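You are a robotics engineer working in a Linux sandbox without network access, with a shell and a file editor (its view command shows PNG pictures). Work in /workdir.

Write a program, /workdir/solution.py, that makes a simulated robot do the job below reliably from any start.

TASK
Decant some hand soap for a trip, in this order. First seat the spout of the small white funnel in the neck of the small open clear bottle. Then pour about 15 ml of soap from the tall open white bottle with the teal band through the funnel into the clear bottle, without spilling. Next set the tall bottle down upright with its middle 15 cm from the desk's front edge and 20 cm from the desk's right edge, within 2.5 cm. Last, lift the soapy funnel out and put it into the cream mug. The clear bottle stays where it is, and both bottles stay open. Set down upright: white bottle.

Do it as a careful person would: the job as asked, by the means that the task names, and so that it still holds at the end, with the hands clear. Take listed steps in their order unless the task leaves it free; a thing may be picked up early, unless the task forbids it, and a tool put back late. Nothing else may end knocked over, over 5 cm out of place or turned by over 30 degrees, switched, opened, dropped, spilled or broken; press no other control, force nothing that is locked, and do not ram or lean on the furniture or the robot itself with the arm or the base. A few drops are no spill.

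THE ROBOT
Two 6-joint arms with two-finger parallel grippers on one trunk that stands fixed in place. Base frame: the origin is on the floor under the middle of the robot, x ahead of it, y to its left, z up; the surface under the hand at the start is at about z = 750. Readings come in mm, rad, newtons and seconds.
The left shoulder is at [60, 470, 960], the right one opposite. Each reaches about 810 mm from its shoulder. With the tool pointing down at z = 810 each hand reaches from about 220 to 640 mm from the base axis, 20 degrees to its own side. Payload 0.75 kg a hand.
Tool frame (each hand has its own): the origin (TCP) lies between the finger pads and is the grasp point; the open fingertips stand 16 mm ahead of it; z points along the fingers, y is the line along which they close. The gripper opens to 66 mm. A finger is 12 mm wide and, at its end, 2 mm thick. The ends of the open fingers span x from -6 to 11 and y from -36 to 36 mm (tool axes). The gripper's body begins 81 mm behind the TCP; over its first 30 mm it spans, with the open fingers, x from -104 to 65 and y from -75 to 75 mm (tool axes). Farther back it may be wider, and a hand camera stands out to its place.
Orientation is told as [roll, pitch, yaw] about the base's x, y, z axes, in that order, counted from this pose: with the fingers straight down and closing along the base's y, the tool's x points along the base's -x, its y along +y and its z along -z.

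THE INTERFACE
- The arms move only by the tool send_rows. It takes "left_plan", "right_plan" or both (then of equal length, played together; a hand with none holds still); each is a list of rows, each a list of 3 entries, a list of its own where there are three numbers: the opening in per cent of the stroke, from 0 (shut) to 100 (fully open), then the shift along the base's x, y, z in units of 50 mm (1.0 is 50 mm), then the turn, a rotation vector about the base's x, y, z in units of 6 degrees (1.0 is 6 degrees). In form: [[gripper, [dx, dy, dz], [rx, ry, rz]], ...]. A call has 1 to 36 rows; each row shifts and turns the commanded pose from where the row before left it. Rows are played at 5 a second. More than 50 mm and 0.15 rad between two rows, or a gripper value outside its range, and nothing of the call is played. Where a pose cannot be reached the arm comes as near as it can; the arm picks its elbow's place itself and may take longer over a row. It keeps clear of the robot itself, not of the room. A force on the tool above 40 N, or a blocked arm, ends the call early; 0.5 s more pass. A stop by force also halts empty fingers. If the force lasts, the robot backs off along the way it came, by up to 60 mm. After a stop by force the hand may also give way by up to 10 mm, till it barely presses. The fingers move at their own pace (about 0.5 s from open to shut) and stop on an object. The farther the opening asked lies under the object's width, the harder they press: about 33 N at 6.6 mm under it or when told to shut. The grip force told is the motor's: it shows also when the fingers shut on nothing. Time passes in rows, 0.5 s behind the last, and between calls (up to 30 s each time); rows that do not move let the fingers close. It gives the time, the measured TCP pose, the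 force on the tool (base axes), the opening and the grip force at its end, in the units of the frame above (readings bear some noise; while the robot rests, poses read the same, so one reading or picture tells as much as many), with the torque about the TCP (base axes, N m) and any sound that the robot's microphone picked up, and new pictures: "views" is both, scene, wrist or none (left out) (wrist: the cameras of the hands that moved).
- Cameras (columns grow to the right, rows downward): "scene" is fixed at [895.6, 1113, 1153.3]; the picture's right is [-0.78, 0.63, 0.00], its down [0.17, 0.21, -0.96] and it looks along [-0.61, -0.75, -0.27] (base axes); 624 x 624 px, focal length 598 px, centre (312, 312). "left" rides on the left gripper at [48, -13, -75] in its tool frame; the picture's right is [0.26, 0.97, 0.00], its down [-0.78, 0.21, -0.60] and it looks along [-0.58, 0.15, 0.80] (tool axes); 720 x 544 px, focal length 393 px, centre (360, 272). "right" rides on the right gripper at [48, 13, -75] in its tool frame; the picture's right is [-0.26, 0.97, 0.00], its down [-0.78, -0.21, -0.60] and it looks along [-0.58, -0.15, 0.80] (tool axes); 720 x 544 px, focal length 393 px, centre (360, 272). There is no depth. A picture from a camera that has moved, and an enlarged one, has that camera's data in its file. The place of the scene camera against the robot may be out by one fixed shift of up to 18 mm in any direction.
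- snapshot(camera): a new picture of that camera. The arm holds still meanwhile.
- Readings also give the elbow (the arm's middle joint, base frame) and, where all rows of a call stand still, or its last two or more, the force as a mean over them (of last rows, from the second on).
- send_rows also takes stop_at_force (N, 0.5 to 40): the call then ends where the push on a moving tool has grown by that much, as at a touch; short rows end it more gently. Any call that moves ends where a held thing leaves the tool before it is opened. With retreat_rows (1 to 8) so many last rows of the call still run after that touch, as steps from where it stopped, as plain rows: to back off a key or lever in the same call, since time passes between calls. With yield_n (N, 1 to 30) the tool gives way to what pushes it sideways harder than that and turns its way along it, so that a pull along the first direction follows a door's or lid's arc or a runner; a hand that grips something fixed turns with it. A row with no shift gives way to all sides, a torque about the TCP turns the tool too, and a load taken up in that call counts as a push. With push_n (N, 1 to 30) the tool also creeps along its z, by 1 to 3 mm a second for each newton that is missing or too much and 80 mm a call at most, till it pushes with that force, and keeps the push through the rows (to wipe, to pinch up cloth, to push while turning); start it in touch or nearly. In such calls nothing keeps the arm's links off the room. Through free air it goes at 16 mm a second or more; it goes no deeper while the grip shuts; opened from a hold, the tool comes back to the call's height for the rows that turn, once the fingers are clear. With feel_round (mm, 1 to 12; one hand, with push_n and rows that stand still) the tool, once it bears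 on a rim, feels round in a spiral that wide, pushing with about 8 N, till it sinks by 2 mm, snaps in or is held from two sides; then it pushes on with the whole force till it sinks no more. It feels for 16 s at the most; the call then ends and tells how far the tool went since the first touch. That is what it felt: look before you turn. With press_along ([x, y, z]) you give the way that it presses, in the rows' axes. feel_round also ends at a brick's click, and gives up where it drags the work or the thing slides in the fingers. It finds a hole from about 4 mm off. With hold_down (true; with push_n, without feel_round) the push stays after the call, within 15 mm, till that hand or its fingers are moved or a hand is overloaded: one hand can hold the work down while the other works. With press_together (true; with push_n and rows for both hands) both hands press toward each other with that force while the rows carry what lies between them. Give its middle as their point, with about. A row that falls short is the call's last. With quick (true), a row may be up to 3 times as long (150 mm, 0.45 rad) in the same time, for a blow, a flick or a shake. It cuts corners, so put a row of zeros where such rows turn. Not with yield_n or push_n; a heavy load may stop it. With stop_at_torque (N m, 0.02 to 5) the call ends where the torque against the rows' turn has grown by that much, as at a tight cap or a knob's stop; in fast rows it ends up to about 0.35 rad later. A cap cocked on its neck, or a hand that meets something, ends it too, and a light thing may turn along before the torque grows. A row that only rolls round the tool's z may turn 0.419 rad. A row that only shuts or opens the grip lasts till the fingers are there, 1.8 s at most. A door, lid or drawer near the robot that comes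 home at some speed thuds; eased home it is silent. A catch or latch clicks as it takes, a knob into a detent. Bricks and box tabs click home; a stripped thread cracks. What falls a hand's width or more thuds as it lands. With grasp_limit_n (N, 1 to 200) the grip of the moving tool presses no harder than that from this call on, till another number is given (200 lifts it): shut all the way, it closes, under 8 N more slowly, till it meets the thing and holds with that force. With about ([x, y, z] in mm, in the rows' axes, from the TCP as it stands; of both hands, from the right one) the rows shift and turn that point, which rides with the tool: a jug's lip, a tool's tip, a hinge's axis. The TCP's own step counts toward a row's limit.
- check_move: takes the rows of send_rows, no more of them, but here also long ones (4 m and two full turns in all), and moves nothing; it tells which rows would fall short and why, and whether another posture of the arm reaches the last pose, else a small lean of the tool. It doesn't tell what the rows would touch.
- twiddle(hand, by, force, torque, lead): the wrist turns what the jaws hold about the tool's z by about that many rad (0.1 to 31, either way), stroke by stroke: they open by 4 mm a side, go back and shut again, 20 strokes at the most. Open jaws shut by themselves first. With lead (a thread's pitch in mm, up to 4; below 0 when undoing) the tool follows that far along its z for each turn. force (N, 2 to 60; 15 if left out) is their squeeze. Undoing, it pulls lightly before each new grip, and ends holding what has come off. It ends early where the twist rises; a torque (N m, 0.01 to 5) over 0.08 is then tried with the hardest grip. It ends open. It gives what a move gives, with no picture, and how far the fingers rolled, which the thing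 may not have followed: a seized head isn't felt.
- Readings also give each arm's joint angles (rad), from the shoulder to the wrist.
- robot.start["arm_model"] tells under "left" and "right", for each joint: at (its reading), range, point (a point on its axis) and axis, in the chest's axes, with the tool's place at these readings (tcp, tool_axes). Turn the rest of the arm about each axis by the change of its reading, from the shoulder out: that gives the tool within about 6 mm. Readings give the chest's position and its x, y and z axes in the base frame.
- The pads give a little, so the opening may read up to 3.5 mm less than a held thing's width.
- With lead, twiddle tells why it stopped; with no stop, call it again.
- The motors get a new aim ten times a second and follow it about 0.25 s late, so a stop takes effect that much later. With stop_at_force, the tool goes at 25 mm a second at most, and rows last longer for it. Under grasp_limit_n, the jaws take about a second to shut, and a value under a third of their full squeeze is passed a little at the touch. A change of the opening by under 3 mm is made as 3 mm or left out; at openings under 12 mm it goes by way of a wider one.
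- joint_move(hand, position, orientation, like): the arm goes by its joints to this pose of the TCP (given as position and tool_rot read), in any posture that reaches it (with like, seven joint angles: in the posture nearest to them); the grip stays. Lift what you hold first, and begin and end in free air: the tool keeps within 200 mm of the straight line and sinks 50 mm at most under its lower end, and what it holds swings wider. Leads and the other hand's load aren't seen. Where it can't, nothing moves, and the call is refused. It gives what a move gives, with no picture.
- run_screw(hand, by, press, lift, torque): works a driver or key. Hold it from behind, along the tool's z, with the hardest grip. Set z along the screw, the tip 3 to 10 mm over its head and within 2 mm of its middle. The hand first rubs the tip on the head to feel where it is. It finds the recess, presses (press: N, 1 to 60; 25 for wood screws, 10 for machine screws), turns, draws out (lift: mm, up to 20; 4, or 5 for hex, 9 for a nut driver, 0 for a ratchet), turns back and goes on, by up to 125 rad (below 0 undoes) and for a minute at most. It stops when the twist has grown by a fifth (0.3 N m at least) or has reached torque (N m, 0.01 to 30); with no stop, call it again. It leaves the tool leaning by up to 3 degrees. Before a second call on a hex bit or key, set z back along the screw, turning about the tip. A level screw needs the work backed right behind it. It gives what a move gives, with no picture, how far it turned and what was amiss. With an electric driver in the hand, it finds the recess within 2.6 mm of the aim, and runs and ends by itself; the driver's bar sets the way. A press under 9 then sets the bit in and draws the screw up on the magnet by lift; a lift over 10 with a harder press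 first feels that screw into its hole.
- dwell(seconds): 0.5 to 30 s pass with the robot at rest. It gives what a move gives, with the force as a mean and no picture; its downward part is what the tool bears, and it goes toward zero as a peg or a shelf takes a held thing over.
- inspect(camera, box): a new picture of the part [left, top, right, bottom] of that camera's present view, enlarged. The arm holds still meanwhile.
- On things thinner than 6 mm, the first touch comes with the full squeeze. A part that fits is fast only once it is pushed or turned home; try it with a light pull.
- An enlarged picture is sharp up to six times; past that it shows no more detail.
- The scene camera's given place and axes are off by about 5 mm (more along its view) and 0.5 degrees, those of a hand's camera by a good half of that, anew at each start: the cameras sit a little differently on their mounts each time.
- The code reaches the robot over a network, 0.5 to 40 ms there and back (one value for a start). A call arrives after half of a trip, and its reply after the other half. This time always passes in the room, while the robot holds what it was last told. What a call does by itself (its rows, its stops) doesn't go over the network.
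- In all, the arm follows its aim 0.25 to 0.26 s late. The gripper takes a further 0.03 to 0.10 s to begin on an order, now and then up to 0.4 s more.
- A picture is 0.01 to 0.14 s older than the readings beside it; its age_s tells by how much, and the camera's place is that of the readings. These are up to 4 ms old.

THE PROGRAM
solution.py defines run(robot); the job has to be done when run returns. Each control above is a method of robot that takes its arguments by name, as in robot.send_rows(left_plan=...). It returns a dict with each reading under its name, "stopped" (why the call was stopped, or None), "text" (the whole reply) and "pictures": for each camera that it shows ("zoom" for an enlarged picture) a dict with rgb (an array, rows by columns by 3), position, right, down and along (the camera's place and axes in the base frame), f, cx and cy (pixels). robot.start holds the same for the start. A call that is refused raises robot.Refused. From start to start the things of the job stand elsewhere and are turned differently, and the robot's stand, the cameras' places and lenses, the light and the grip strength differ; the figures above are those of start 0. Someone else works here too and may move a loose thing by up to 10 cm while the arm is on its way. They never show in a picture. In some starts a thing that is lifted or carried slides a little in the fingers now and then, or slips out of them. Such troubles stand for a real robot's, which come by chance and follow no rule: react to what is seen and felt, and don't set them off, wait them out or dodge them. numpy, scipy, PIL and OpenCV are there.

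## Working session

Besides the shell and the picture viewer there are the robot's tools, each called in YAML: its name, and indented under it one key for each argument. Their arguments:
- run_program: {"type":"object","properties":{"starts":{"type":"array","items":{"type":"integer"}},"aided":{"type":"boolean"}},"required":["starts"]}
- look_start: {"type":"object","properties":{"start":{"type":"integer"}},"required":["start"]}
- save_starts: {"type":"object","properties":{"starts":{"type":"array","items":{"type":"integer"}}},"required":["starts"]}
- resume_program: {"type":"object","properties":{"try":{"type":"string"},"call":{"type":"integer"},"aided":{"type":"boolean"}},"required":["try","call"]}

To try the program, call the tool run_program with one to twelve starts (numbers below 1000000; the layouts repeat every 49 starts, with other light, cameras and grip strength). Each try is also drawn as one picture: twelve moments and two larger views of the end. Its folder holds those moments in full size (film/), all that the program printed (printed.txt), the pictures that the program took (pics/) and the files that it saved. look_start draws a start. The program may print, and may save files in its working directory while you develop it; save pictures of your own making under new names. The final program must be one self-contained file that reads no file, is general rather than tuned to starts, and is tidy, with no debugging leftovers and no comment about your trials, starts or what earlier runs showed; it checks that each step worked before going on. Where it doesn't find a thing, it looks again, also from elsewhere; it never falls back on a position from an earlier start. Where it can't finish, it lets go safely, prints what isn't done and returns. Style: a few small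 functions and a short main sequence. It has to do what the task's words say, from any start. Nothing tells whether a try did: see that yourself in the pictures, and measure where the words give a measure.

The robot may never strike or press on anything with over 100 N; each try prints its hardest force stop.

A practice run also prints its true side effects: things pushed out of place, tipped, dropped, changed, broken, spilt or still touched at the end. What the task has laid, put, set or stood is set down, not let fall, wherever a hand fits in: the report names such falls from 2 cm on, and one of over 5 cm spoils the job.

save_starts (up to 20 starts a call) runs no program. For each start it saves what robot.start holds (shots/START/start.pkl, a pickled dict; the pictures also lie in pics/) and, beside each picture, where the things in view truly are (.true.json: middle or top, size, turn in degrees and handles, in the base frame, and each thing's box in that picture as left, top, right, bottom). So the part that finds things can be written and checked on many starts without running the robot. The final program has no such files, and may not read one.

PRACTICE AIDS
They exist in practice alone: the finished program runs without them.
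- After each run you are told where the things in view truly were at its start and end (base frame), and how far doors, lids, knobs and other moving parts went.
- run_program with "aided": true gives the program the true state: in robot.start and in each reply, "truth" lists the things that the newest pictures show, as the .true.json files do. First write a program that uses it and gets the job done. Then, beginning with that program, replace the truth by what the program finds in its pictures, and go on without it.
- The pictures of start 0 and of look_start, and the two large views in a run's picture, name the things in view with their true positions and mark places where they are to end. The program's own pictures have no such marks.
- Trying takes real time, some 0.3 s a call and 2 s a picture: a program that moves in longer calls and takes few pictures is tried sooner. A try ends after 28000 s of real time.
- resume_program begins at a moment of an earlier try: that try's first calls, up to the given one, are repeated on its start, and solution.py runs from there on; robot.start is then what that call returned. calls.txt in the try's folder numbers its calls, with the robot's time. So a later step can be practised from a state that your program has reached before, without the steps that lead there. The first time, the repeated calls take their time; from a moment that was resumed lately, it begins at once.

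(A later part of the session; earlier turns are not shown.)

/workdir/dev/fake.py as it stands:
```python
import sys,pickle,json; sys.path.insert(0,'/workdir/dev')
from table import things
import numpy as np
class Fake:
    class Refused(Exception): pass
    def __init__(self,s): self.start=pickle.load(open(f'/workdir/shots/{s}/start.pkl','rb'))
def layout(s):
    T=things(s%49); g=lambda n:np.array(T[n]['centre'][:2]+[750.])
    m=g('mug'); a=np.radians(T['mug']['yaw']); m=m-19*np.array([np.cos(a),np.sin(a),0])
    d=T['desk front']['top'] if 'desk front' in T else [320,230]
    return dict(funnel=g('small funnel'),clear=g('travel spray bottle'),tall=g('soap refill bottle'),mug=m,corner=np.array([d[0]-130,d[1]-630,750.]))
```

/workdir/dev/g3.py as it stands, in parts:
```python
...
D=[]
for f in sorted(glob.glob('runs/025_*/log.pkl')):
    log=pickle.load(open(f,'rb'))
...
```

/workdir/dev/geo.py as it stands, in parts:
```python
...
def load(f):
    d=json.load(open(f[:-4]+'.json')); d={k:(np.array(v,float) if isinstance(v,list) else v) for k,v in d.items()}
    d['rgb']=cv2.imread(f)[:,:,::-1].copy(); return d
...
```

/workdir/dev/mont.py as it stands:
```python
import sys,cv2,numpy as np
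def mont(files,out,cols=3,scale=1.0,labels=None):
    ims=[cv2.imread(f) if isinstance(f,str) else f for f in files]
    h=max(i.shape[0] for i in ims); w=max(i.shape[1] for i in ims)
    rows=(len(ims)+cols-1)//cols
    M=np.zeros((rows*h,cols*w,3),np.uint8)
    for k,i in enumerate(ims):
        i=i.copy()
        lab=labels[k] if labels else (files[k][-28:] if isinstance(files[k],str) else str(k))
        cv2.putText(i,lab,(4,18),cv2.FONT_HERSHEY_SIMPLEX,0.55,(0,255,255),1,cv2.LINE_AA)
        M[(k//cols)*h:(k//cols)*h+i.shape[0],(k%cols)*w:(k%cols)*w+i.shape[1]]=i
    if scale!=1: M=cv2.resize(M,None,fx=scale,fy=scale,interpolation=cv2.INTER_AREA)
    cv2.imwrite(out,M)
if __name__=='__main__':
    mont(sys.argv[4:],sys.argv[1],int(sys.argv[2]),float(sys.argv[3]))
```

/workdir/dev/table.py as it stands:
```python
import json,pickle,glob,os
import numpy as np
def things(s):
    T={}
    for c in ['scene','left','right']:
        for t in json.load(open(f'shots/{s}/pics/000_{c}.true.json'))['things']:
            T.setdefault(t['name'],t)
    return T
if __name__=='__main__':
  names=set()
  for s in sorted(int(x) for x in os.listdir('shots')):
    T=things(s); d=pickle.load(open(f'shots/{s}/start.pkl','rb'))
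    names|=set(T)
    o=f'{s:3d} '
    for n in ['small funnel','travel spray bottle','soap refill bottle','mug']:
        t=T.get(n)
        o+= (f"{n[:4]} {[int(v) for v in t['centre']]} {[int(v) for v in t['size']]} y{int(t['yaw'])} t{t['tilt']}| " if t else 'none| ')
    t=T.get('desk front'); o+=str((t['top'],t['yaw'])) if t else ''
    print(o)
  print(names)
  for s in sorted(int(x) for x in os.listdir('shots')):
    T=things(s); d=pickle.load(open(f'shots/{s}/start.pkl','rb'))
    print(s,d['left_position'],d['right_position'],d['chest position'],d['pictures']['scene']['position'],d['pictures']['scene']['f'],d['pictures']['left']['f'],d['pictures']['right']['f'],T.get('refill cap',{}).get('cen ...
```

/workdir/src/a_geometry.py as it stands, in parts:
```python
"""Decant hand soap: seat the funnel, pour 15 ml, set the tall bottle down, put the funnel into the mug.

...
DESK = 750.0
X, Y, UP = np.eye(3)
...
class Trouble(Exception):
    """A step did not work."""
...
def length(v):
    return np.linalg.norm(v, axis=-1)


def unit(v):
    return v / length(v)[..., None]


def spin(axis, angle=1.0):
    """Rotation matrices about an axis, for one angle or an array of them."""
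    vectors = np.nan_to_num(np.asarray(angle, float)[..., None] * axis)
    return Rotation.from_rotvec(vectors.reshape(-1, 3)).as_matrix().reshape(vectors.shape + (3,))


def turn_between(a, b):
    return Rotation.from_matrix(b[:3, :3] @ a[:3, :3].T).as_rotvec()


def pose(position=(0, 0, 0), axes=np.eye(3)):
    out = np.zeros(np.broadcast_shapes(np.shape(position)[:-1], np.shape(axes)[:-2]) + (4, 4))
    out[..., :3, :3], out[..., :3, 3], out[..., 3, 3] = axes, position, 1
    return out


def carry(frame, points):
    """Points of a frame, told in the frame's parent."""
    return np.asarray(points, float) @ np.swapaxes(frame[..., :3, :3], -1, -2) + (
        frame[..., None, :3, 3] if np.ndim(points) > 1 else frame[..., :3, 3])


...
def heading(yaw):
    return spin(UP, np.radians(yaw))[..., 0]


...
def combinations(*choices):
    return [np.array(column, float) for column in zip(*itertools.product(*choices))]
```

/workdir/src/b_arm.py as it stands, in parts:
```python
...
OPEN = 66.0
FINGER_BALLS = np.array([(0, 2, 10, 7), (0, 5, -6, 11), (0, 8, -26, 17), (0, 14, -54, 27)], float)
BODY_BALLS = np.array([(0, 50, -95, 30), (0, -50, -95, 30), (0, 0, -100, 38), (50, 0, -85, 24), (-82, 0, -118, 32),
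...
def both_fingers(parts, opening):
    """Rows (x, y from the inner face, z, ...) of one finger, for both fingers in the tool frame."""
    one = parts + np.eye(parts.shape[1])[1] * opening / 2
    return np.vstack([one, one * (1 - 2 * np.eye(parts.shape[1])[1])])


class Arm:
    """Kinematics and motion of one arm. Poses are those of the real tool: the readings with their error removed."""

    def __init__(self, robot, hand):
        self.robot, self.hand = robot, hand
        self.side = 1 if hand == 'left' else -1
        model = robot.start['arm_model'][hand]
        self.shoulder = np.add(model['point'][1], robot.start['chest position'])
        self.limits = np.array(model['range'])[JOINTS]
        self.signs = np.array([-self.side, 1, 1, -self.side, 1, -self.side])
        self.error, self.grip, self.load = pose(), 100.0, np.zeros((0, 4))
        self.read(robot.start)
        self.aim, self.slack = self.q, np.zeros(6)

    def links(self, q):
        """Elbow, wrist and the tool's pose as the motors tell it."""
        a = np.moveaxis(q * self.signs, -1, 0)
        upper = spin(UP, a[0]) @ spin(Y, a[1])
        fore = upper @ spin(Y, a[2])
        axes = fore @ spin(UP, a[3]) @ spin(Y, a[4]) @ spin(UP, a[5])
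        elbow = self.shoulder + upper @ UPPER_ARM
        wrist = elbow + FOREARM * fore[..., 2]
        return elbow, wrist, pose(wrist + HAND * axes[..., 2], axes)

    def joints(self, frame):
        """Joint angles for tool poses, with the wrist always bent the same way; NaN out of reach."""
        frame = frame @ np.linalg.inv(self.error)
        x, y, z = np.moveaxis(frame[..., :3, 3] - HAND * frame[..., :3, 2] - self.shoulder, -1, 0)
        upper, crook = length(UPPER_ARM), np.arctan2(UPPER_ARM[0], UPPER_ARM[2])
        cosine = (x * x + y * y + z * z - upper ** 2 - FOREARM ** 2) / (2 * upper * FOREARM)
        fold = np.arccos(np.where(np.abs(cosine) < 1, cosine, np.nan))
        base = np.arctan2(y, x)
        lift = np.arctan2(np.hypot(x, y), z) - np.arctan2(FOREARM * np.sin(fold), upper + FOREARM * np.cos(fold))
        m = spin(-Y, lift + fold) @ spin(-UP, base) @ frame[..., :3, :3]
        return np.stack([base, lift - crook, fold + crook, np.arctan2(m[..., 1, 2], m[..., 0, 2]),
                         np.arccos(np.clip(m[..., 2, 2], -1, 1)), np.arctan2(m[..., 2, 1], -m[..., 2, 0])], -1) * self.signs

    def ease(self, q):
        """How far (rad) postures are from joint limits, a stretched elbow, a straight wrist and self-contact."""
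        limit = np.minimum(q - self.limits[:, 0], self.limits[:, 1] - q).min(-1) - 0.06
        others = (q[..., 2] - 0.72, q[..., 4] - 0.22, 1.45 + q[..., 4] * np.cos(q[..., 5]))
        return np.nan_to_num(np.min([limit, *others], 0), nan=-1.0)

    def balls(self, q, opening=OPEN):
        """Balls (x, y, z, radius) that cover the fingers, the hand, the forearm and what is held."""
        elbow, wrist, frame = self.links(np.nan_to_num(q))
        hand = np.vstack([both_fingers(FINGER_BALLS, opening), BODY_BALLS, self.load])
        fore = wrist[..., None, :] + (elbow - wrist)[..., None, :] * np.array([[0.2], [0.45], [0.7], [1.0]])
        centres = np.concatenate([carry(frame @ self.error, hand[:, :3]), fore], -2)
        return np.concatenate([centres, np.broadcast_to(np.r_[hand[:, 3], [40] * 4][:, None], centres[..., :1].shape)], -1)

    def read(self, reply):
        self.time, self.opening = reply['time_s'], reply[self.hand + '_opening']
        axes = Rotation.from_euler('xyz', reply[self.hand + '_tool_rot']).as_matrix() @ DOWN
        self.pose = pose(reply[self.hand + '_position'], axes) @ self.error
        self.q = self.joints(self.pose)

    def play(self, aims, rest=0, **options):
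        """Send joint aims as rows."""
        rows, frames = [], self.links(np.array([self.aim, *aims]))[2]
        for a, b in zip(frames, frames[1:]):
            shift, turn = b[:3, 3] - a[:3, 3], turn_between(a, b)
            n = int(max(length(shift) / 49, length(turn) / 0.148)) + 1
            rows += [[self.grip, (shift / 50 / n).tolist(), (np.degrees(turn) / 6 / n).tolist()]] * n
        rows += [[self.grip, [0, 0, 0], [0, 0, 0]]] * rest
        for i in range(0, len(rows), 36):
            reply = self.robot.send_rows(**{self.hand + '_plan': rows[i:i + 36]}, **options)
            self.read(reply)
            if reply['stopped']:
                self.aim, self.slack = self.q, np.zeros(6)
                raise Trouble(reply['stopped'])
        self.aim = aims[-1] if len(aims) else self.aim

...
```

```bash
cd /workdir; cat > src/c_vision.py <<'E'

# ---------------------------------------------------------------- seeing

# A round thing: its profile and open rims as (radius, height), and cylinders (radius, height) that enclose it.
Shape = namedtuple('Shape', 'name profile rims bulk')
FUNNEL = Shape('funnel', ((5, 0), (5, 24), (25.5, 53), (25.5, 58)), ((25.5, 58), (24.5, 58)), ((26, 58),))
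CLEAR = Shape('clear bottle', ((12.5, 1), (13.8, 3), (13.8, 57), (8.3, 67), (8.3, 78)), ((8.8, 78), (8.1, 78)), ((15, 78),))
TALL = Shape('tall bottle', ((33, 0), (35, 3), (35, 132), (13.5, 163), (13.5, 180)), ((13.5, 180), (12.5, 180)),
             ((35, 150), (14, 180)))
MUG = Shape('mug', ((36, 0), (39, 4), (39, 95)), ((39, 95), (35, 95)), ((39, 95), (78, 88)))


class View:
    """A picture with the pose of its camera; free marks the part that the fingers do not hide."""

    def __init__(self, picture, camera):
        self.camera, self.eye = camera, camera[:3, 3]
        self.f, self.centre = picture['f'], np.array([picture['cx'], picture['cy']]) - 0.5
        self.light = cv2.GaussianBlur(picture['rgb'].astype(np.float32), (0, 0), 0.7)
        self.free = np.ones(self.light.shape[:2], np.float32)

    def project(self, points):
        seen = (points - self.eye) @ self.camera[:3, :3]
        return self.centre + self.f * seen[..., :2] / np.maximum(seen[..., 2:], 1.0)

    def rays(self, pixels):
        flat = (pixels - self.centre) / self.f
        return unit(np.concatenate([flat, np.ones_like(flat[..., :1])], -1) @ self.camera[:3, :3].T)

    def hide(self, points):
        hull = cv2.convexHull(self.project(points).astype(np.int32))
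        cv2.fillConvexPoly(self.free, hull, 0.0)


def sample(image, pixels):
    flat = pixels.reshape(-1, pixels.shape[-2], 2).astype(np.float32)
    return cv2.remap(image, flat[..., 0], flat[..., 1], cv2.INTER_LINEAR).reshape(pixels.shape[:-1] + image.shape[2:])


def picture_pose(picture):
    return pose(picture['position'], Rotation.from_matrix(np.transpose([picture[k] for k in ('right', 'down', 'along')])).as_matrix())


def outline(shape, eye, step):
    """Points and tangents of the edges of a shape that show from an eye, in the shape's frame."""
    def circle(r, z):
        around = heading(np.linspace(0, 360, max(12, int(2 * np.pi * r / step)), endpoint=False))
        return r * around + z * UP, np.cross(UP, around)
    parts = [circle(r, z) for r, z in shape.profile[:-1]]
    for (r0, z0), (r1, z1) in zip(shape.profile, shape.profile[1:]):
        cosine = (r0 + (r0 - r1) / (z1 - z0) * (z0 - eye[2])) / (length(eye[:2]) + 1e-6)
        for side in (-1, 1) if abs(cosine) < 1 else ():
            out = heading(np.degrees(np.arctan2(eye[1], eye[0]) + side * np.arccos(cosine)))
            edge = (r1 - r0) * out + (z1 - z0) * UP
            n = int(length(edge) / step) + 1
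            parts.append((r0 * out + z0 * UP + np.outer((np.arange(n) + 0.5) / n, edge), np.tile(unit(edge), (n, 1))))
    points, tangents = map(np.vstack, zip(*parts))
    reach = np.geomspace(0.6, 200, 30)
    line = points[:, None] + unit(eye - points)[:, None] * np.r_[-reach, reach][:, None]
    radii, heights = np.transpose(shape.profile)
    shows = np.all(length(line[..., :2]) > np.interp(line[..., 2], heights, radii, left=0, right=0) - 0.15, 1)
    return map(np.vstack, zip((points[shows], tangents[shows]), *(circle(r, z) for r, z in shape.rims)))


def edge_scan(view, shape, place, reach):
    """Edge strength along the normals of an outline in half pixels, and how the outline moves with the place."""
    height = shape.profile[-1][1]
    scale = view.f / length(view.eye - carry(place, UP * height / 2))
    local, tangents = outline(shape, carry(np.linalg.inv(place), view.eye), max(height / 60, 3 / scale))
    pixels = view.project(carry(place, local))
    along = unit(view.project(carry(place, local + 0.1 * tangents)) - pixels + 1e-9)
    normal = along[:, ::-1] * [1, -1]
    shift = np.stack([np.sum((view.project(carry(place, local + e)) - pixels) * normal, 1) * 20 for e in np.eye(3) / 10], 1)
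    tilt = np.cross(local - height * UP, shift)[:, :2]
    half = int(reach * scale) + 8
    scan = pixels[:, None] + normal[:, None] * np.arange(-half, half + 0.1, 0.5)[:, None]
    light = np.mean([sample(view.light, scan + along[:, None] * s) for s in range(-2, 3)], 0)
    slope = np.sqrt(np.mean(np.gradient(light, 0.5, axis=1) ** 2, -1))
    seen = minimum_filter1d(sample(view.free, scan), 9) > 0.99
    edge = slope ** 2 / (slope ** 2 + 4) * (slope / (maximum_filter1d(slope, 7) + 1e-6)) ** 2
    return np.where(seen, edge - 0.7 * uniform_filter1d(edge, 25), 0.1), slope * seen, np.c_[shift, tilt]


def best_step(scans, sigma, share, done):
    """The change of place that lays the outlines on most edges, by a shrinking random search."""
    rng, moves = np.random.default_rng(0), np.vstack([scan[2] for scan in scans])
    tries = rng.normal(size=(2500, 5)) * sigma * share
    for blur in np.geomspace(max(share * np.sqrt(np.mean((moves * sigma) ** 2) / 5), 1.5), 1.0, 6):
        score = -0.5 * np.sum(((tries + done) / sigma) ** 2, 1)
        for edge, _, move in scans:
            columns = np.clip(tries @ move.T + edge.shape[1] / 2, 0, edge.shape[1] - 1).astype(int)
            score += gaussian_filter1d(edge, blur)[np.arange(len(edge)), columns].sum(1)
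        elite = tries[np.argsort(-score)[:30]]
        cover = np.linalg.inv(moves.T @ moves / len(moves) / blur ** 2 + np.diag(16 / (share * sigma) ** 2))
        tries = np.vstack([elite, np.repeat(elite, 25, 0) + rng.normal(size=(750, 5)) @ np.linalg.cholesky(cover).T])
    return elite[0]


def last_step(scans, sigma, done):
    """The change of place that brings the outlines nearest to the edges beside them, by least squares."""
    slope = np.vstack([s[:, s.shape[1] // 2 - 4:s.shape[1] // 2 + 5] for _, s, _ in scans])
    moves, peak = np.vstack([scan[2] for scan in scans]), 1 + np.argmax(slope[:, 1:-1], 1)
    a, b, c = (slope[np.arange(len(peak)), peak + i] for i in (-1, 0, 1))
    miss = peak - 4 + np.clip((c - a) / (2 * (2 * b - a - c) + 1e-6), -0.5, 0.5)
    trust, step = (b >= np.maximum(a, c)) * (a * c > 0) * b ** 2 / (b ** 2 + 4) / 4, np.zeros(5)
    for _ in range(3):
        weighted = moves.T * trust / (1 + ((miss - moves @ step) / 1.5) ** 2)
        step = np.linalg.solve(weighted @ moves + np.diag(sigma ** -2), weighted @ miss - done / sigma ** 2)
    return step


def fit(views, shape, place, spread, lean=0.02):
    """The place of a shape near a guess (spread in mm, lean in rad), and how well its edges show there (0 to 1)."""
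    sigma, done = np.r_[np.broadcast_to(spread, 3), lean, lean] + 1e-6, np.zeros(5)
    top = pose(UP * shape.profile[-1][1])
    for share in (1.0, 0.3, 0, 0):
        scans = [edge_scan(view, shape, place, 2.5 * share * sigma[:3].max()) for view in views]
        step = best_step(scans, sigma, share, done) if share else last_step(scans, sigma, done)
        done, place = done + step, place @ top @ pose(step[:3], spin(np.r_[step[3:], 0])) @ np.linalg.inv(top)
    seen = np.concatenate([slope[:, 16] > 0 for _, slope, _ in scans])
    edges = np.concatenate([edge[:, 15:18].max(1) for edge, _, _ in scans])
    return place, edges[seen].sum() / max(seen.sum(), len(seen) / 2)


# ---------------------------------------------------------------- calibration

def finger_edges(back):
    """The four long edges of a finger so far behind its tip, with y counted from the tip's inner face."""
    tip = np.array([(9.0, 1.1, 16), (9.0, 0, 16), (-0.9, 0, 16), (-0.9, 1.1, 16)])
    return tip + np.multiply.outer(back, [(0.2, 0.44, -1), (0.2, 0.09, -1), (-0.34, 0.09, -1), (-0.34, 0.44, -1)])


def camera_shift(arm, views):
    """How far a camera sits off its nominal mount, from the outline of the dark fingers in front of it."""
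    bright = np.max([view.light.max(-1) / np.percentile(view.light.max(-1), 90) for view in views], 0)
    dark = (np.minimum(bright, 0.7) < 0.45).astype(np.uint8)
    depth = cv2.distanceTransform(dark, cv2.DIST_L2, 5) - cv2.distanceTransform(1 - dark, cv2.DIST_L2, 5)
    edges, tip = finger_edges(np.linspace(2, 30, 10)), finger_edges(0)
    points = both_fingers(np.vstack([edges[:, 0], edges[:, 2], np.linspace(tip[1], tip[2], 10)[1:-1]]), arm.opening)
    frame = views[0].camera @ np.linalg.inv(arm.mount)

    def misfit(shift):
        pixels = views[0].project(carry(frame, points - shift))
        return np.r_[map_coordinates(depth, pixels.T[::-1], order=1, mode='nearest'), shift / 3]
    starts = np.transpose(combinations(*[np.arange(-9, 10, 3)] * 3))
    return least_squares(misfit, min(starts, key=lambda shift: np.abs(misfit(shift)).sum()), loss='soft_l1').x


def matches(views):
    """Features that two views share: the numbers of the views and the rays to them in each camera's frame."""
    sift, features, rows = cv2.SIFT_create(1500, contrastThreshold=0.02), [], []
    for view in views:
        grey = cv2.normalize(view.light.mean(-1), None, 0, 255, cv2.NORM_MINMAX, cv2.CV_8U)
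        points, words = sift.detectAndCompute(grey, cv2.erode(view.free, np.ones((15, 15))).astype(np.uint8))
        features.append((view.rays(np.reshape([p.pt for p in points], (-1, 2)) - 0.25) @ view.camera[:3, :3], words))
    for (i, (a, words)), (j, (b, others)) in itertools.combinations(enumerate(features), 2):
        if min(len(a), len(b)) > 10:
            pairs = cv2.BFMatcher().knnMatch(words, others, k=2)
            rows += [(i, j, a[m.queryIdx], b[m.trainIdx]) for m, second in pairs if m.distance < 0.65 * second.distance][:120]
    if len(rows) < 100:
        raise Trouble('the cameras show too little')
    return map(np.array, zip(*rows))


def reading_errors(arms, owners, views):
    """The errors of the arms' readings, in their tool frames, with which all views agree and the desk has its height."""
    first, second, a, b = matches(views)
    mounts = np.array([arm.mount for arm in owners])
    tools, which = np.array([view.camera for view in views]) @ np.linalg.inv(mounts), [arms.index(arm) for arm in owners]

    def errors(x):
        return pose(5 * x.reshape(-1, 6)[:, :3], spin(0.04 * x.reshape(-1, 6)[:, 3:]))

    def misfit(x):
        cameras = tools @ errors(x)[which] @ mounts
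        u, v = (np.einsum('nij,nj->ni', cameras[k, :3, :3], rays) for k, rays in ((first, a), (second, b)))
        base, across = cameras[second, :3, 3] - cameras[first, :3, 3], np.cross(u, v)
        apart = np.sum(base * across, 1) / np.hypot(length(np.cross(base, u)), length(np.cross(base, v)))
        height = cameras[first, 2, 3] + u[:, 2] * np.sum(np.cross(base, v) * across, 1) / length(across) ** 2
        return np.r_[apart * 200, (height - DESK) * length(across) / 3]
    x = np.zeros(6 * len(arms))
    for tolerance in (8, 3, 1, 1):
        weight = 1 / (1 + (misfit(x) / tolerance) ** 2) / tolerance
        x = least_squares(lambda x: np.r_[weight * misfit(x), 2 * x], x, loss='soft_l1', max_nfev=8).x
    return errors(x)
E
sed -i 's/^from scipy.ndimage import .*/from scipy.ndimage import gaussian_filter1d, map_coordinates, maximum_filter1d, minimum_filter1d, uniform_filter1d/' src/a_geometry.py
python3 - <<'E'
s=open('/workdir/src/b_arm.py').read()
s=s.replace("""        self.read(robot.start)
        self.aim,""","""        self.read(robot.start)
        self.mount = np.linalg.inv(self.pose) @ picture_pose(robot.start['pictures'][hand])
        self.aim,""")
s=s.replace("FINGER_BALLS = np.array([(0, 2, 10, 7), (0, 5, -6, 11), (0, 8, -26, 17), (0, 14, -54, 27)], float)","FINGER_BALLS = np.array([(4, 2, 10, 7), (3, 5, -6, 11), (1, 10, -26, 18), (0, 16, -54, 27)], float)")
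open('/workdir/src/b_arm.py','w').write(s)
E
cat > dev/h1.py <<'E'
import os,glob,time; os.chdir('/workdir')
exec(''.join(open(f).read() for f in sorted(glob.glob('src/[abc]_*.py'))))
from fake import *
from mont import mont
np.set_printoptions(precision=1,suppress=True,linewidth=200)
SH=dict(funnel=FUNNEL,clear=CLEAR,tall=TALL,mug=MUG)
def overlay(v,items,k=1):
    im=cv2.resize(np.clip(v.light[...,::-1],0,255).astype(np.uint8),None,fx=k,fy=k,interpolation=cv2.INTER_CUBIC).copy()
    for shape,f in items:
        pts,_=outline(shape,carry(np.linalg.inv(f),v.eye),2.0)
        for x,y in (v.project(carry(f,pts))+0.5)*k-0.5: cv2.circle(im,(int(round(x)),int(round(y))),1 if k>2 else 0,(0,255,0),-1)
    return im
def mask(v,arm,shift,opening):
    fr=v.camera@np.linalg.inv(pose(shift)@arm.mount); p=both_fingers(finger_edges(np.array([-1,75])).reshape(-1,3),opening)
    v.hide(carry(fr,p[:8])); v.hide(carry(fr,p[8:]))
def calibrated(f):
    s=int(f.split('start')[1].split('/')[0]); log=pickle.load(open(f,'rb'))
    rb=Fake(s%49); arms=[Arm(rb,'left'),Arm(rb,'right')]
    for a,l in zip(arms,log): a.mount=np.linalg.inv(l['pose'])@picture_pose(l['pic'])
    own=[arms[l['hand']=='right'] for l in log]; V=[View(l['pic'],picture_pose(l['pic'])) for l in log]
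    for a in arms:
        mine=[v for v,o in zip(V,own) if o is a]; a.shift=camera_shift(a,mine)
        for v in mine: mask(v,a,a.shift,66)
    E=reading_errors(arms,own,V)
    for v,o in zip(V,own): v.camera=v.camera@np.linalg.inv(o.mount)@E[arms.index(o)]@o.mount; v.eye=v.camera[:3,3]
    return s,arms,own,V,E
if __name__=='__main__':
  for f in sorted(glob.glob(sys.argv[1]+'*/log.pkl')):
    t=time.time(); s,arms,own,V,E=calibrated(f); P=layout(s)
    print(s,round(time.time()-t,1),[ (a.shift,e[:3,3],np.degrees(turn_between(pose(),e))) for a,e in zip(arms,E)])
    for a in arms:
      D=[]
      for n,sh in SH.items():
        for v,o in zip(V,own):
            if o is a and sample(v.free,v.project(P[n]+np.outer([0,.5,1],UP*sh.profile[-1][1]))).min()>.9:
                p,sc=fit([v],sh,pose(P[n]),[6,6,0.1],0.005); 
                if sc>.3: D.append(p[:2,3]-P[n][:2])
      print('   ',a.hand,len(D),np.median(D,0),np.std(D,0))
E
python3 dev/h1.py runs/025_ | sed 's/array//g'
```

```text
0 2.4 [(([ 0.6, -0.2,  0.3]), ([ 4.3, -0.2, -8.8]), ([-0.8,  0.5, -1.3])), (([ 1.5, -0.6,  0.6]), ([-2.3, -1.4, -1.7]), ([0.4, 0.7, 1.5]))]
    left 12 [ 0.2 -7.3] [10.3  6.8]
    right 8 [-3.3 13.7] [5.4 8.8]
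12 2.1 [(([ 0.3, -0.7,  3.8]), ([-0.9,  0.8, -0.7]), ([ 0. ,  0.2, -0.6])), (([ 2.6, -0.5,  1. ]), ([-4.5,  2.1,  3.1]), ([-0.4,  0.9,  0.8]))]
    left 6 [-9.2 -4.6] [8.7 4.7]
    right 10 [-4.5 11.2] [3.2 3.8]
15 2.1 [(([ 6.6,  1.4, -5.7]), ([ 6.9, -1. ,  1.5]), ([0.2, 0.2, 1.8])), (([-3.2, -2.6,  5.4]), ([ 3.9, -2.1,  3.1]), ([ 0.5, -0.8,  2.6]))]
    left 7 [ 1.2 -3.5] [2.2 9.2]
    right 7 [ -0.6 -12.6] [3.6 2.4]
21 2.5 [(([-1.4,  2.7,  0.4]), ([-6.1,  5.2, -9.6]), ([-0.3,  0.8, -0. ])), (([-1.6,  2.5,  8.2]), ([-15.2, -12.8,  -0.4]), ([-1.2,  2.5, -1.6]))]
    left 7 [ 4.9 -8.3] [8.3 6.2]
    right 4 [8.6 2.3] [7.9 7.4]
27 2.6 [(([-3.1,  0.1,  3.5]), ([ 4.5, -1.9,  1.2]), ([-0.7, -1.2, -5.6])), (([1.3, 4.2, 0.5]), ([ 1.8, -4.9, -1. ]), ([-0.4, -0.3, -2.3]))]
    left 4 [-6.6 10.5] [2.6 4.1]
    right 7 [12.4 -4.2] [5.1 7.3]
3 2.3 [(([-3.3,  1.1,  4.5]), ([-5.1, -5.8,  6.3]), ([-0.3,  0.5, -1.7])), (([2.1, 0.7, 0.2]), ([-1. ,  0.3, -4.5]), ([-0.2,  0.2,  2.8]))]
    left 12 [-7.2 -4.4] [1.5 4.4]
    right 3 [-17.5   0.9] [1.4 0.6]
39 2.2 [(([ 0.1, -0.9, -4.9]), ([  2.1,  -2.7, -12.7]), ([ 0.3, -0.2, -1.6])), (([ 1.6,  1.8, -2.3]), ([ 3.3, 12.7,  6.3]), ([ 0.3,  0.5, -2.2]))]
    left 10 [-11.9   6.3] [2.4 5.3]
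    right 8 [-6.4 -0.5] [2.7 6.7]
9 2.3 [(([-2.5, -3.5,  0.2]), ([-3.3, -2.4, -2.5]), ([0.1, 0.2, 2.5])), (([-0.1, -0. , -1.7]), ([-1.3,  1.2,  1.4]), ([-0.2,  0.2,  3.3]))]
    left 10 [-1.2 -2.5] [3.2 2.9]
    right 10 [-1.5  1.5] [4.2 1.8]
```

```bash
cd /workdir; cat > dev/h2.py <<'E'
exec(open('/workdir/dev/h1.py').read().split("def calibrated")[0])
def prep(f):
    s=int(f.split('start')[1].split('/')[0]); log=pickle.load(open(f,'rb'))
    rb=Fake(s%49); arms=[Arm(rb,'left'),Arm(rb,'right')]
    for a,l in zip(arms,log): a.mount=np.linalg.inv(l['pose'])@picture_pose(l['pic'])
    own=[arms[l['hand']=='right'] for l in log]; V=[View(l['pic'],picture_pose(l['pic'])) for l in log]
    for a in arms:
        mine=[v for v,o in zip(V,own) if o is a]; a.shift=camera_shift(a,mine)
        for v in mine: mask(v,a,a.shift,66)
    return s,arms,own,V,np.array([l['q'] for l in log]),list(matches(V))
def solve(arms,own,V,Q,M,sig,free=0):
    first,second,a,b=M; which=np.array([arms.index(o) for o in own]); n=len(V)
    def cams(x):
        out=np.zeros((n,4,4))
        for k,arm in enumerate(arms):
            p=x[k*12:k*12+12]*sig
            out[which==k]=arm.links(Q[which==k]+p[:6])[2]@pose(arm.shift+p[6:9],spin(p[9:12]))@arm.mount
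        if free: d=x[24:].reshape(n,6); out=out@pose(d[:,:3]*1.5,spin(d[:,3:]*.005))
        return out
    def misfit(x):
        cameras=cams(x)
        u,v=(np.einsum('nij,nj->ni',cameras[k,:3,:3],rays) for k,rays in ((first,a),(second,b)))
        base,across=cameras[second,:3,3]-cameras[first,:3,3],np.cross(u,v)
        apart=np.sum(base*across,1)/np.hypot(length(np.cross(base,u)),length(np.cross(base,v)))
        height=cameras[first,2,3]+u[:,2]*np.sum(np.cross(base,v)*across,1)/length(across)**2
        return np.r_[apart*393,(height-DESK)*length(across)]
    x=np.zeros(24+6*n*free)
    for tol in (20,8,4,2,1.5,1.5)+(1,.7,.7)*free:
        m=misfit(x); w=1/(1+(m/tol)**2)/tol*.3
        J=np.array([(misfit(x+1e-3*e)-m)*1e3*w for e in np.eye(len(x))])
        x=x-np.linalg.solve(J@J.T+np.eye(len(x)),J@(m*w)+x)
    return x,cams(x),np.median(abs(misfit(x)[:len(a)]))
def check(s,arms,own,V,C):
    P=layout(s); out=[]
    for v,c in zip(V,C): v.camera=c; v.eye=c[:3,3]
    for a in arms:
      D=[]
      for n,sh in SH.items():
        for v,o in zip(V,own):
            if n!='clear' and o is a and sample(v.free,v.project(P[n]+np.outer([0,.5,1],UP*sh.profile[-1][1]))).min()>.9:
                p,sc=fit([v],sh,pose(P[n]),[8,8,0.1],0.005); 
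                if sc>.25: D.append(p[:2,3]-P[n][:2])
      out.append(f'{len(D)} {np.median(D,0)} ±{np.median(abs(D-np.median(D,0)),0)}' if D else '-')
    return ' | '.join(out)
if __name__=='__main__':
  for f in sorted(glob.glob(sys.argv[1]+'*/log.pkl')):
    s,arms,own,V,Q,M=prep(f); print('start',s,len(M[0]),'cross',sum(own[i] is not own[j] for i,j in zip(*M[:2])))
    for name,sig,free in (('tool',[0]*6+[5]*3+[.04]*3,0),('joints',[.02]*3+[.04]*3+[1]*3+[.005]*3,0),('free',[.02]*3+[.04]*3+[1]*3+[.005]*3,1)):
        x,C,med=solve(arms,own,V,Q,M,np.array(sig),free)
        print(f'  {name:6s} {med:.2f}',np.degrees(x[:6]*sig[:6]),np.degrees(x[12:18]*sig[:6]),check(s,arms,own,V,C))
E
python3 dev/h2.py runs/025_
```

```text
start 0 1501 cross 332
  tool   4.96 [0. 0. 0. 0. 0. 0.] [0. 0. 0. 0. 0. 0.] 10 [  3.1 -12.9] ±[10.7  4.8] | 5 [-7.7 16.9] ±[1.8 3.8]
  joints 0.78 [ 0.5 -0.1 -0.3 -1.9  1.2  0.5] [ 0.3  0.  -0.4 -1.7  1.9  2.2] 8 [-1.7  0.1] ±[1.  0.8] | 7 [-2.1 -2.4] ±[0.6 0.6]
  free   0.38 [ 0.6  0.1 -0.3 -1.9  1.1  0.6] [ 0.1 -0.  -0.2 -1.5  1.9  1.9] 8 [-2.1 -0.4] ±[0.7 1.1] | 7 [-2.4 -2.3] ±[0.3 0.2]
start 12 1448 cross 244
  tool   2.88 [0. 0. 0. 0. 0. 0.] [0. 0. 0. 0. 0. 0.] 7 [-5.6 -6.2] ±[8.3 4.6] | 7 [-5.4 10.5] ±[1.8 2. ]
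  joints 0.40 [ 1.2 -0.1  0.2 -2.9 -0.3 -0.7] [ 0.6  0.  -0.3 -1.6  0.7  1. ] 7 [ 0.5 -0.2] ±[0.8 0.2] | 8 [ 0.4 -2. ] ±[0.8 0.3]
  free   0.25 [ 1.   0.  -0.1 -2.9 -0.1 -0.9] [ 0.4  0.1 -0.4 -1.5  0.7  0.7] 7 [2.4 0.4] ±[0.6 0.3] | 8 [ 1.9 -0.8] ±[0.5 0.9]
start 15 1781 cross 423
  tool   3.10 [0. 0. 0. 0. 0. 0.] [0. 0. 0. 0. 0. 0.] 5 [2.6 9.7] ±[4.  7.8] | 5 [-3.9 -9.1] ±[2.6 0.8]
  joints 0.40 [-0.8 -0.2  0.2  1.7  0.7 -1.1] [-0.  -0.3  0.3  0.8 -0.8  2.4] 6 [-1.5  0. ] ±[2.  0.4] | 5 [0.4 1. ] ±[0.3 0.2]
  free   0.31 [-0.8 -0.   0.   1.7  0.8 -1.2] [-0.1 -0.2  0.1  0.8 -0.7  2.3] 6 [-0.6 -0.1] ±[2.  0.4] | 5 [1.1 0.8] ±[0.4 0.2]
start 21 1905 cross 473
  tool   3.78 [0. 0. 0. 0. 0. 0.] [0. 0. 0. 0. 0. 0.] 7 [  6.4 -11.7] ±[6.8 1.4] | 4 [15.6 -6.7] ±[3.9 2.6]
  joints 0.56 [ 0.4  0.1 -0.1 -0.7  1.5 -0.9] [-0.4  0.1 -0.1  0.5  2.6 -3.2] 7 [-5.3 -1.4] ±[0.4 0.2] | 8 [-5.5 -1.3] ±[1.2 0.5]
  free   0.37 [ 0.6  0.  -0.  -0.7  1.4 -0.8] [-0.2  0.1  0.1  0.5  2.6 -3. ] 7 [-7.4 -2.3] ±[0.2 0.5] | 8 [-7.1 -2.2] ±[1.  0.7]
start 27 1825 cross 433
  tool   5.35 [0. 0. 0. 0. 0. 0.] [0. 0. 0. 0. 0. 0.] 2 [-16.1  12.9] ±[4.5 0.6] | 6 [10.3 -4.2] ±[2.7 5.1]
  joints 2.39 [ 0.2  0.3  0.2  0.7 -1.6  4.2] [-1.3 -0.2  0.3  2.2  1.4 -1.5] 3 [-7.3  4.6] ±[1.4 1.7] | 9 [-2. -2.] ±[1.  0.8]
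  free   1.40 [ 0.4  0.4 -0.   0.6 -1.4  4.9] [-1.3  0.   0.1  2.2  1.5 -1.4] 3 [-7.   2.5] ±[1.5 1.5] | 9 [-1.3 -3.1] ±[1.1 0.3]
start 3 1740 cross 406
  tool   4.92 [0. 0. 0. 0. 0. 0.] [0. 0. 0. 0. 0. 0.] 9 [-6.3 -3.6] ±[0.3 3.2] | 4 [-16.6   2.1] ±[1.5 2.1]
  joints 0.78 [ 0.1 -0.4  0.2 -0.4 -0.3  1.4] [ 1.3 -0.1  0.1 -4.2 -0.6  2.1] 10 [ 0.1 -0.4] ±[0.7 0.9] | 7 [ 1.2 -1.8] ±[1.3 0.7]
  free   0.28 [ 0.  -0.  -0.1 -0.5 -0.2  1.3] [ 1.3  0.2 -0.3 -4.3 -0.5  2. ] 10 [1.7 0.1] ±[0.8 0.6] | 7 [ 2.4 -1.4] ±[0.6 0.9]
start 39 1621 cross 398
  tool   1.64 [0. 0. 0. 0. 0. 0.] [0. 0. 0. 0. 0. 0.] 7 [-10.7   6.5] ±[1.6 2.4] | 7 [-2.7 -2.5] ±[2.5 4.4]
  joints 0.99 [ 0.4 -0.5  0.1 -0.9 -1.5  2.1] [-0.1 -0.3 -0.1 -0.   0.1 -2.5] 6 [2.4 1.3] ±[0.2 1.5] | 6 [ 3.3 -1.8] ±[0.3 0.2]
  free   0.37 [ 0.5 -0.1 -0.5 -1.  -1.3  2. ] [-0.2  0.  -0.4 -0.   0.2 -2.5] 6 [ 4.9 -1.5] ±[0.1 1.5] | 6 [ 4.6 -3.5] ±[1.  0.7]
start 9 1549 cross 421
  tool   1.27 [0. 0. 0. 0. 0. 0.] [0. 0. 0. 0. 0. 0.] 7 [-0.2 -2.8] ±[2.9 0.9] | 7 [-0.8  2.2] ±[0.3 0.6]
  joints 0.47 [ 0.3 -0.1  0.2 -0.8 -0.1 -2.7] [ 0.2  0.1 -0.  -0.3  0.1  3.5] 7 [-1.   0.4] ±[0.6 0.9] | 7 [-0.3 -0.7] ±[0.2 0.2]
  free   0.39 [ 0.3  0.   0.  -0.9 -0.  -2.7] [ 0.1  0.1 -0.1 -0.3  0.1  3.3] 7 [0.1 0.4] ±[0.5 0.8] | 7 [ 0.6 -0.7] ±[0.1 0.1]
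```

```bash
cd /workdir; python3 - <<'E'
s=open('/workdir/src/b_arm.py').read()
s=s.replace('"""Kinematics and motion of one arm. Poses are those of the real tool: the readings with their error removed."""','"""Kinematics and motion of one arm. Angles and poses are the real ones: the readings plus the joints\' offsets."""')
s=s.replace("self.error, self.grip, self.load = pose(), 100.0, np.zeros((0, 4))","self.offset, self.grip, self.load = np.zeros(6), 100.0, np.zeros((0, 4))")
s=s.replace('''"""Elbow, wrist and the tool's pose as the motors tell it."""''','''"""Elbow, wrist and the tool's pose for joint angles."""''')
s=s.replace("        frame = frame @ np.linalg.inv(self.error)\n","")
s=s.replace("""        limit = np.minimum(q - self""","""        q = q - self.offset
        limit = np.minimum(q - self""")
s=s.replace("carry(frame @ self.error, hand","carry(frame, hand")
s=s.replace("""        self.pose = pose(reply[self.hand + '_position'], axes) @ self.error
        self.q = self.joints(self.pose)
""","""        self.q = self.joints(pose(reply[self.hand + '_position'], axes)) + self.offset
        self.pose = self.links(self.q)[2]
""")
s=s.replace("self.links(np.array([self.aim, *aims]))[2]","self.links(np.array([self.aim, *aims]) - self.offset)[2]")
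s+='''
    def calibrate(self, offset, mount):
        self.offset, self.mount, self.q, self.aim = offset, mount, self.q + offset, self.aim + offset
        self.pose = self.links(self.q)[2]
'''
open('/workdir/src/b_arm.py','w').write(s)

s=open('/workdir/src/c_vision.py').read()
a=s.index('class View'); b=s.index('def sample')
s=s[:a]+'''class View:
    """A picture of a hand camera; free marks the part that the fingers do not hide."""

    def __init__(self, picture, arm):
        self.arm, self.q, self.opening = arm, arm.q - arm.offset, arm.opening
        self.f, self.centre = picture['f'], np.array([picture['cx'], picture['cy']]) - 0.5
        self.light = cv2.GaussianBlur(picture['rgb'].astype(np.float32), (0, 0), 0.7)
        self.place()

    def place(self):
        """Take the camera's pose from the arm's present calibration."""
        self.tool = self.arm.links(self.q + self.arm.offset)[2]
        self.camera = self.tool @ self.arm.mount
        self.eye, self.free = self.camera[:3, 3], np.ones(self.light.shape[:2], np.float32)
        for finger in both_fingers(finger_edges([-1, 75]).reshape(-1, 3), self.opening).reshape(2, -1, 3):
            cv2.fillConvexPoly(self.free, cv2.convexHull(self.project(carry(self.tool, finger)).astype(np.int32)), 0.0)

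    def project(self, points):
        seen = (points - self.eye) @ self.camera[:3, :3]
        return self.centre + self.f * seen[..., :2] / np.maximum(seen[..., 2:], 1.0)

    def rays(self, pixels):
        """Directions to pixels, in the camera's frame."""
        return unit(np.c_[(pixels - self.centre) / self.f, np.ones(len(pixels))])


def finger_edges(back):
    """The four long edges of a finger so far behind its tip, with y counted from the tip's inner face."""
    tip = np.array([(9.0, 1.1, 16), (9.0, 0, 16), (-0.9, 0, 16), (-0.9, 1.1, 16)])
    return tip + np.multiply.outer(back, [(0.2, 0.44, -1), (0.2, 0.09, -1), (-0.34, 0.09, -1), (-0.34, 0.44, -1)])


'''+s[b:]
a=s.index('# ---------------------------------------------------------------- calibration')
s=s[:a]+'''def edge_directions(view, blur):
    """Edge strength with its direction as a doubled angle, so that edges add up whichever side is the bright one."""
    slope = (cv2.Sobel(view.light, cv2.CV_32F, 1, 0) + 1j * cv2.Sobel(view.light, cv2.CV_32F, 0, 1)) / 8
    square = np.mean(slope ** 2, -1) * cv2.erode(view.free, np.ones((7, 7)))
    square /= gaussian_filter(np.abs(square), 2.5) + 1.5
    return gaussian_filter(square, blur) - 0.6 * gaussian_filter(square, 3 * blur)


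def agreement(view, shape, places, grid):
    """For many places at once: how well the outline of a shape lies along edges, and how much of it is in view."""
    middle = UP * shape.profile[-1][1] / 2
    eyes = np.einsum('nji,nj->ni', places[:, :3, :3], view.eye - places[:, :3, 3]) - middle
    facing = places @ pose(axes=spin(UP, np.arctan2(eyes[:, 1], eyes[:, 0])))
    kinds = np.rint(12 * np.arccos(unit(eyes)[:, 2])) + 100 * np.rint(3 * np.log(length(eyes)))
    shown = sample(view.free, view.project(carry(places, middle))[:, None].reshape(-1, 1, 2)).ravel() > 0
    field = edge_directions(view, max(1.2, 0.45 * grid * view.f / np.median(length(eyes))))
    field, result = np.dstack([field.real, field.imag, view.free]).astype(np.float32), np.zeros((2, len(places)))
    for kind in np.unique(kinds[shown]):
        which = np.flatnonzero(shown & (kinds == kind))
        eye = np.mean([length(eyes[which, :2]), 0 * which, eyes[which, 2]], 1) + middle
        points, tangents = outline(shape, eye, middle[2] / 5)
        pixels = view.project(carry(facing[which], points))
        u, v = np.moveaxis(unit(view.project(carry(facing[which], points + 0.1 * tangents)) - pixels + 1e-9), -1, 0)
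        real, imaginary, free = np.moveaxis(sample(field, pixels), -1, 0)
        result[:, which] = np.mean([real * (v * v - u * u) - imaginary * 2 * u * v, free], -1)
    return result


def search(views, shape, places, grid):
    """The best of many places for a shape over all views, and how well it shows there."""
    total, weight = np.sum([agreement(view, shape, places, grid) for view in views], 0)
    score = total / (weight + 1)
    return score


# ---------------------------------------------------------------- calibration

def camera_shift(views):
    """How far a camera sits off its nominal mount, from the outline of the dark fingers in front of it."""
    bright = np.max([view.light.max(-1) / np.percentile(view.light.max(-1), 90) for view in views], 0)
    dark, view = (bright < 0.45).astype(np.uint8), views[0]
    depth = cv2.distanceTransform(dark, cv2.DIST_L2, 5) - cv2.distanceTransform(1 - dark, cv2.DIST_L2, 5)
    edges, tip = finger_edges(np.linspace(2, 30, 10)), finger_edges(0)
    points = both_fingers(np.vstack([edges[:, 0], edges[:, 2], np.linspace(tip[1], tip[2], 10)[1:-1]]), view.opening)

    def misfit(shift):
        pixels = view.project(carry(view.tool, points - shift))
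        return np.r_[map_coordinates(depth, pixels.T[::-1], order=1, mode='nearest'), shift / 3]
    starts = np.transpose(combinations(*[np.arange(-9, 10, 3)] * 3))
    return least_squares(misfit, min(starts, key=lambda shift: np.abs(misfit(shift)).sum()), loss='soft_l1').x


def matches(views):
    """Features that two views share: the numbers of the views and the rays to them in each camera's frame."""
    sift, features, rows = cv2.SIFT_create(1500, contrastThreshold=0.02), [], []
    for view in views:
        grey = cv2.normalize(view.light.mean(-1), None, 0, 255, cv2.NORM_MINMAX, cv2.CV_8U)
        points, words = sift.detectAndCompute(grey, cv2.erode(view.free, np.ones((25, 25))).astype(np.uint8))
        features.append((view.rays(np.reshape([p.pt for p in points], (-1, 2)) - 0.25), words))
    for (i, (a, words)), (j, (b, others)) in itertools.combinations(enumerate(features), 2):
        if min(len(a), len(b)) > 10:
            pairs = cv2.BFMatcher().knnMatch(words, others, k=2)
            rows += [(i, j, a[m.queryIdx], b[m.trainIdx]) for m, second in pairs if m.distance < 0.7 * second.distance][:80]
    if len(rows) < 100:
        raise Trouble('the cameras show too little')
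    return map(np.array, zip(*rows))


def calibrate(arms, views):
    """Find the joint offsets and camera mounts with which all views agree and the desk has its known height."""
    first, second, a, b = matches(views)
    mounts = {arm: pose(camera_shift([view for view in views if view.arm is arm])) @ arm.mount for arm in arms}
    usual = np.array([0.015, 0.006, 0.006, 0.04, 0.03, 0.045, 0.005, 0.005, 0.005])

    def settings(x):
        return {arm: (p[:6], mounts[arm] @ pose(axes=spin(p[6:]))) for arm, p in zip(arms, x.reshape(-1, 9) * usual)}

    def misfit(x):
        chosen = settings(x)
        cameras = np.array([view.arm.links(view.q + chosen[view.arm][0])[2] @ chosen[view.arm][1] for view in views])
        u, v = (np.einsum('nij,nj->ni', cameras[k, :3, :3], rays) for k, rays in ((first, a), (second, b)))
        base, across = cameras[second, :3, 3] - cameras[first, :3, 3], np.cross(u, v)
        apart = np.sum(base * across, 1) / np.hypot(length(np.cross(base, u)), length(np.cross(base, v)))
        height = cameras[first, 2, 3] + u[:, 2] * np.sum(np.cross(base, v) * across, 1) / length(across) ** 2
        return np.r_[apart * views[0].f, (height - DESK) * length(across)]
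    x = np.zeros(9 * len(arms))
    for tolerance in np.geomspace(40, 1.2, 16):
        miss = misfit(x)
        weight = 0.3 / tolerance / (1 + (miss / tolerance) ** 2)
        slopes = np.array([(misfit(x + e / 1000) - miss) * 1000 * weight for e in np.eye(len(x))])
        x -= np.linalg.solve(slopes @ slopes.T + np.eye(len(x)), slopes @ (miss * weight) + x)
    for arm, setting in settings(x).items():
        arm.calibrate(*setting)
    for view in views:
        view.place()
    return np.median(np.abs(misfit(x)[:len(a)]))
'''
s=s.replace('''def sample(image, pixels):
    flat = pixels.reshape(-1, pixels.shape[-2], 2).astype(np.float32)
    return cv2.remap(image, flat[..., 0], flat[..., 1], cv2.INTER_LINEAR).reshape(pixels.shape[:-1] + image.shape[2:])''','''def sample(image, pixels):
    """Values of an image at any array of pixels; zero outside."""
    flat = np.resize(pixels.astype(np.float32), (pixels.size // 2000 + 1, 1000, 2))
    values = cv2.remap(image, flat, None, cv2.INTER_LINEAR).reshape((-1,) + image.shape[2:])
    return values[:pixels.size // 2].reshape(pixels.shape[:-1] + image.shape[2:])''')
s=s.replace("sample(view.free, view.project(carry(places, middle))[:, None].reshape(-1, 1, 2)).ravel() > 0","sample(view.free, view.project(carry(places, middle))) > 0")
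open('/workdir/src/c_vision.py','w').write(s)
E
sed -i 's/^from scipy.ndimage import .*/from scipy.ndimage import (gaussian_filter, gaussian_filter1d, map_coordinates, maximum_filter1d, minimum_filter1d,\n                           uniform_filter1d)/' src/a_geometry.py
cat > dev/h1.py <<'E'
import os,glob,time; os.chdir('/workdir')
exec(''.join(open(f).read() for f in sorted(glob.glob('src/[abc]_*.py'))))
from fake import *
from mont import mont
np.set_printoptions(precision=1,suppress=True,linewidth=200)
SH=dict(funnel=FUNNEL,clear=CLEAR,tall=TALL,mug=MUG)
def overlay(v,items,k=1):
    im=cv2.resize(np.clip(v.light[...,::-1],0,255).astype(np.uint8),None,fx=k,fy=k,interpolation=cv2.INTER_CUBIC).copy()
    for shape,f in items:
        pts,_=outline(shape,carry(np.linalg.inv(f),v.eye),2.0)
        for x,y in (v.project(carry(f,pts))+0.5)*k-0.5: cv2.circle(im,(int(round(x)),int(round(y))),1 if k>2 else 0,(0,255,0),-1)
    return im
def calibrated(f):
    s=int(f.split('start')[1].split('/')[0]); log=pickle.load(open(f,'rb'))
    rb=Fake(s%49); arms=[Arm(rb,'left'),Arm(rb,'right')]
    for a,l in zip(arms,log): a.mount=np.linalg.inv(l['pose'])@picture_pose(l['pic'])
    V=[]
    for l in log:
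        a=arms[l['hand']=='right']; a.q=l['q']; a.opening=l['opening']; V.append(View(l['pic'],a))
    return s,arms,V,calibrate(arms,V)
if __name__=='__main__':
  for f in sorted(glob.glob(sys.argv[1]+'*/log.pkl')):
    t=time.time(); s,arms,V,med=calibrated(f); P=layout(s)
    print(s,round(time.time()-t,1),round(med,2),*[np.degrees(a.offset) for a in arms])
    xs,ys=combinations(np.arange(200,660,4),np.arange(-330,520,4)); places=pose(np.c_[xs,ys,0*xs+DESK])
    o='    '
    for n,sh in SH.items():
        t=time.time(); sc=search(V,sh,places,4); d=length(places[:,:3,3]-P[n]); k=np.argmax(np.where(d<10,sc,-9)); j=np.argmax(np.where(d>25,sc,-9))
        o+=f'{n} {sc[k]:.2f} {places[k,:2,3]-P[n][:2]} false {sc[j]:.2f} {places[j,:2,3]} ({time.time()-t:.0f}s) | '
    print(o)
E
python3 dev/h1.py runs/025_
```

```text
0 3.5 1.18 [ 0.5 -0.1 -0.1 -1.9  1.1  0.5] [ 0.3 -0.1 -0.1 -1.6  1.8  2.2]
    funnel 0.47 [-4. -2.] false 0.12 [ 236. -270.] (3s) | clear 0.30 [-3. -1.] false 0.13 [360. 182.] (3s) | tall 0.36 [-4. -1.] false 0.10 [ 512. -214.] (3s) | mug 0.35 [-5.8 -1.4] false 0.14 [ 492. -142.] (3s) | 
12 3.0 0.52 [ 1.2 -0.   0.1 -2.9 -0.2 -0.7] [ 0.6 -0.1 -0.2 -1.6  0.6  1. ]
    funnel 0.42 [-1. -2.] false 0.12 [236. 286.] (3s) | clear 0.31 [-2. -3.] false 0.15 [200. 234.] (2s) | tall 0.40 [-1. -4.] false 0.10 [ 408. -226.] (2s) | mug 0.37 [ 1.7 -2. ] false 0.18 [ 428. -214.] (3s) | 
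15 3.3 0.67 [-0.7 -0.1  0.1  1.7  0.8 -1.1] [-0.1 -0.1  0.1  0.8 -0.7  2.4]
    funnel 0.46 [0. 2.] false 0.12 [ 428. -322.] (4s) | clear 0.30 [-1.  2.] false 0.14 [296. 138.] (2s) | tall 0.61 [1. 2.] false 0.10 [352. 146.] (3s) | mug 0.41 [-2.5 -1.3] false 0.15 [ 368. -202.] (3s) | 
21 3.2 1.05 [ 0.4  0.1  0.  -0.7  1.4 -0.9] [-0.3  0.   0.   0.5  2.6 -3.2]
    funnel 0.52 [-4.  0.] false 0.12 [ 236. -250.] (3s) | clear 0.19 [-6. -1.] false 0.15 [224. 202.] (3s) | tall 0.53 [-6. -2.] false 0.13 [200. 514.] (3s) | mug 0.41 [-5.  0.] false 0.18 [ 464. -214.] (3s) | 
27 3.3 1.26 [ 0.6  0.  -0.1  0.3 -1.7  6.7] [-1.5 -0.1  0.1  2.2  1.5 -1.5]
    funnel 0.52 [ 1. -2.] false 0.11 [ 424. -330.] (3s) | clear 0.32 [-1. -5.] false 0.14 [ 424. -314.] (2s) | tall 0.51 [-1. -3.] false 0.10 [252. 202.] (3s) | mug 0.37 [2.5 0.3] false 0.16 [ 376. -202.] (3s) | 
3 3.1 1.19 [ 0.2 -0.1 -0.1 -0.4 -0.2  1.4] [ 1.3 -0.1  0.1 -4.1 -0.6  2.1]
    funnel 0.39 [0. 1.] false 0.13 [348. 230.] (3s) | clear 0.35 [ 0. -1.] false 0.11 [332. 198.] (3s) | tall 0.40 [ 3. -3.] false 0.09 [364. 194.] (3s) | mug 0.38 [-3.1 -1.6] false 0.15 [428. -86.] (3s) | 
39 3.9 1.17 [ 0.6 -0.2 -0.1 -1.  -1.5  2.4] [ 0.  -0.1 -0.1 -0.1  0.1 -2.4]
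    funnel 0.46 [2. 0.] false 0.16 [340. 430.] (3s) | clear 0.28 [ 3. -3.] false 0.16 [320. 426.] (4s) | tall 0.48 [ 3. -1.] false 0.16 [336. 402.] (4s) | mug 0.39 [2.3 3.2] false 0.14 [408. -86.] (4s) | 
9 5.1 0.92 [ 0.3 -0.   0.1 -0.8 -0.1 -2.8] [ 0.1  0.1  0.  -0.3  0.1  3.5]
    funnel 0.40 [ 2. -2.] false 0.14 [332. 298.] (4s) | clear 0.30 [-1. -2.] false 0.15 [ 524. -214.] (3s) | tall 0.42 [ 2. -2.] false 0.10 [208. -86.] (3s) | mug 0.37 [1.2 1. ] false 0.16 [ 472. -102.] (4s) | 
```

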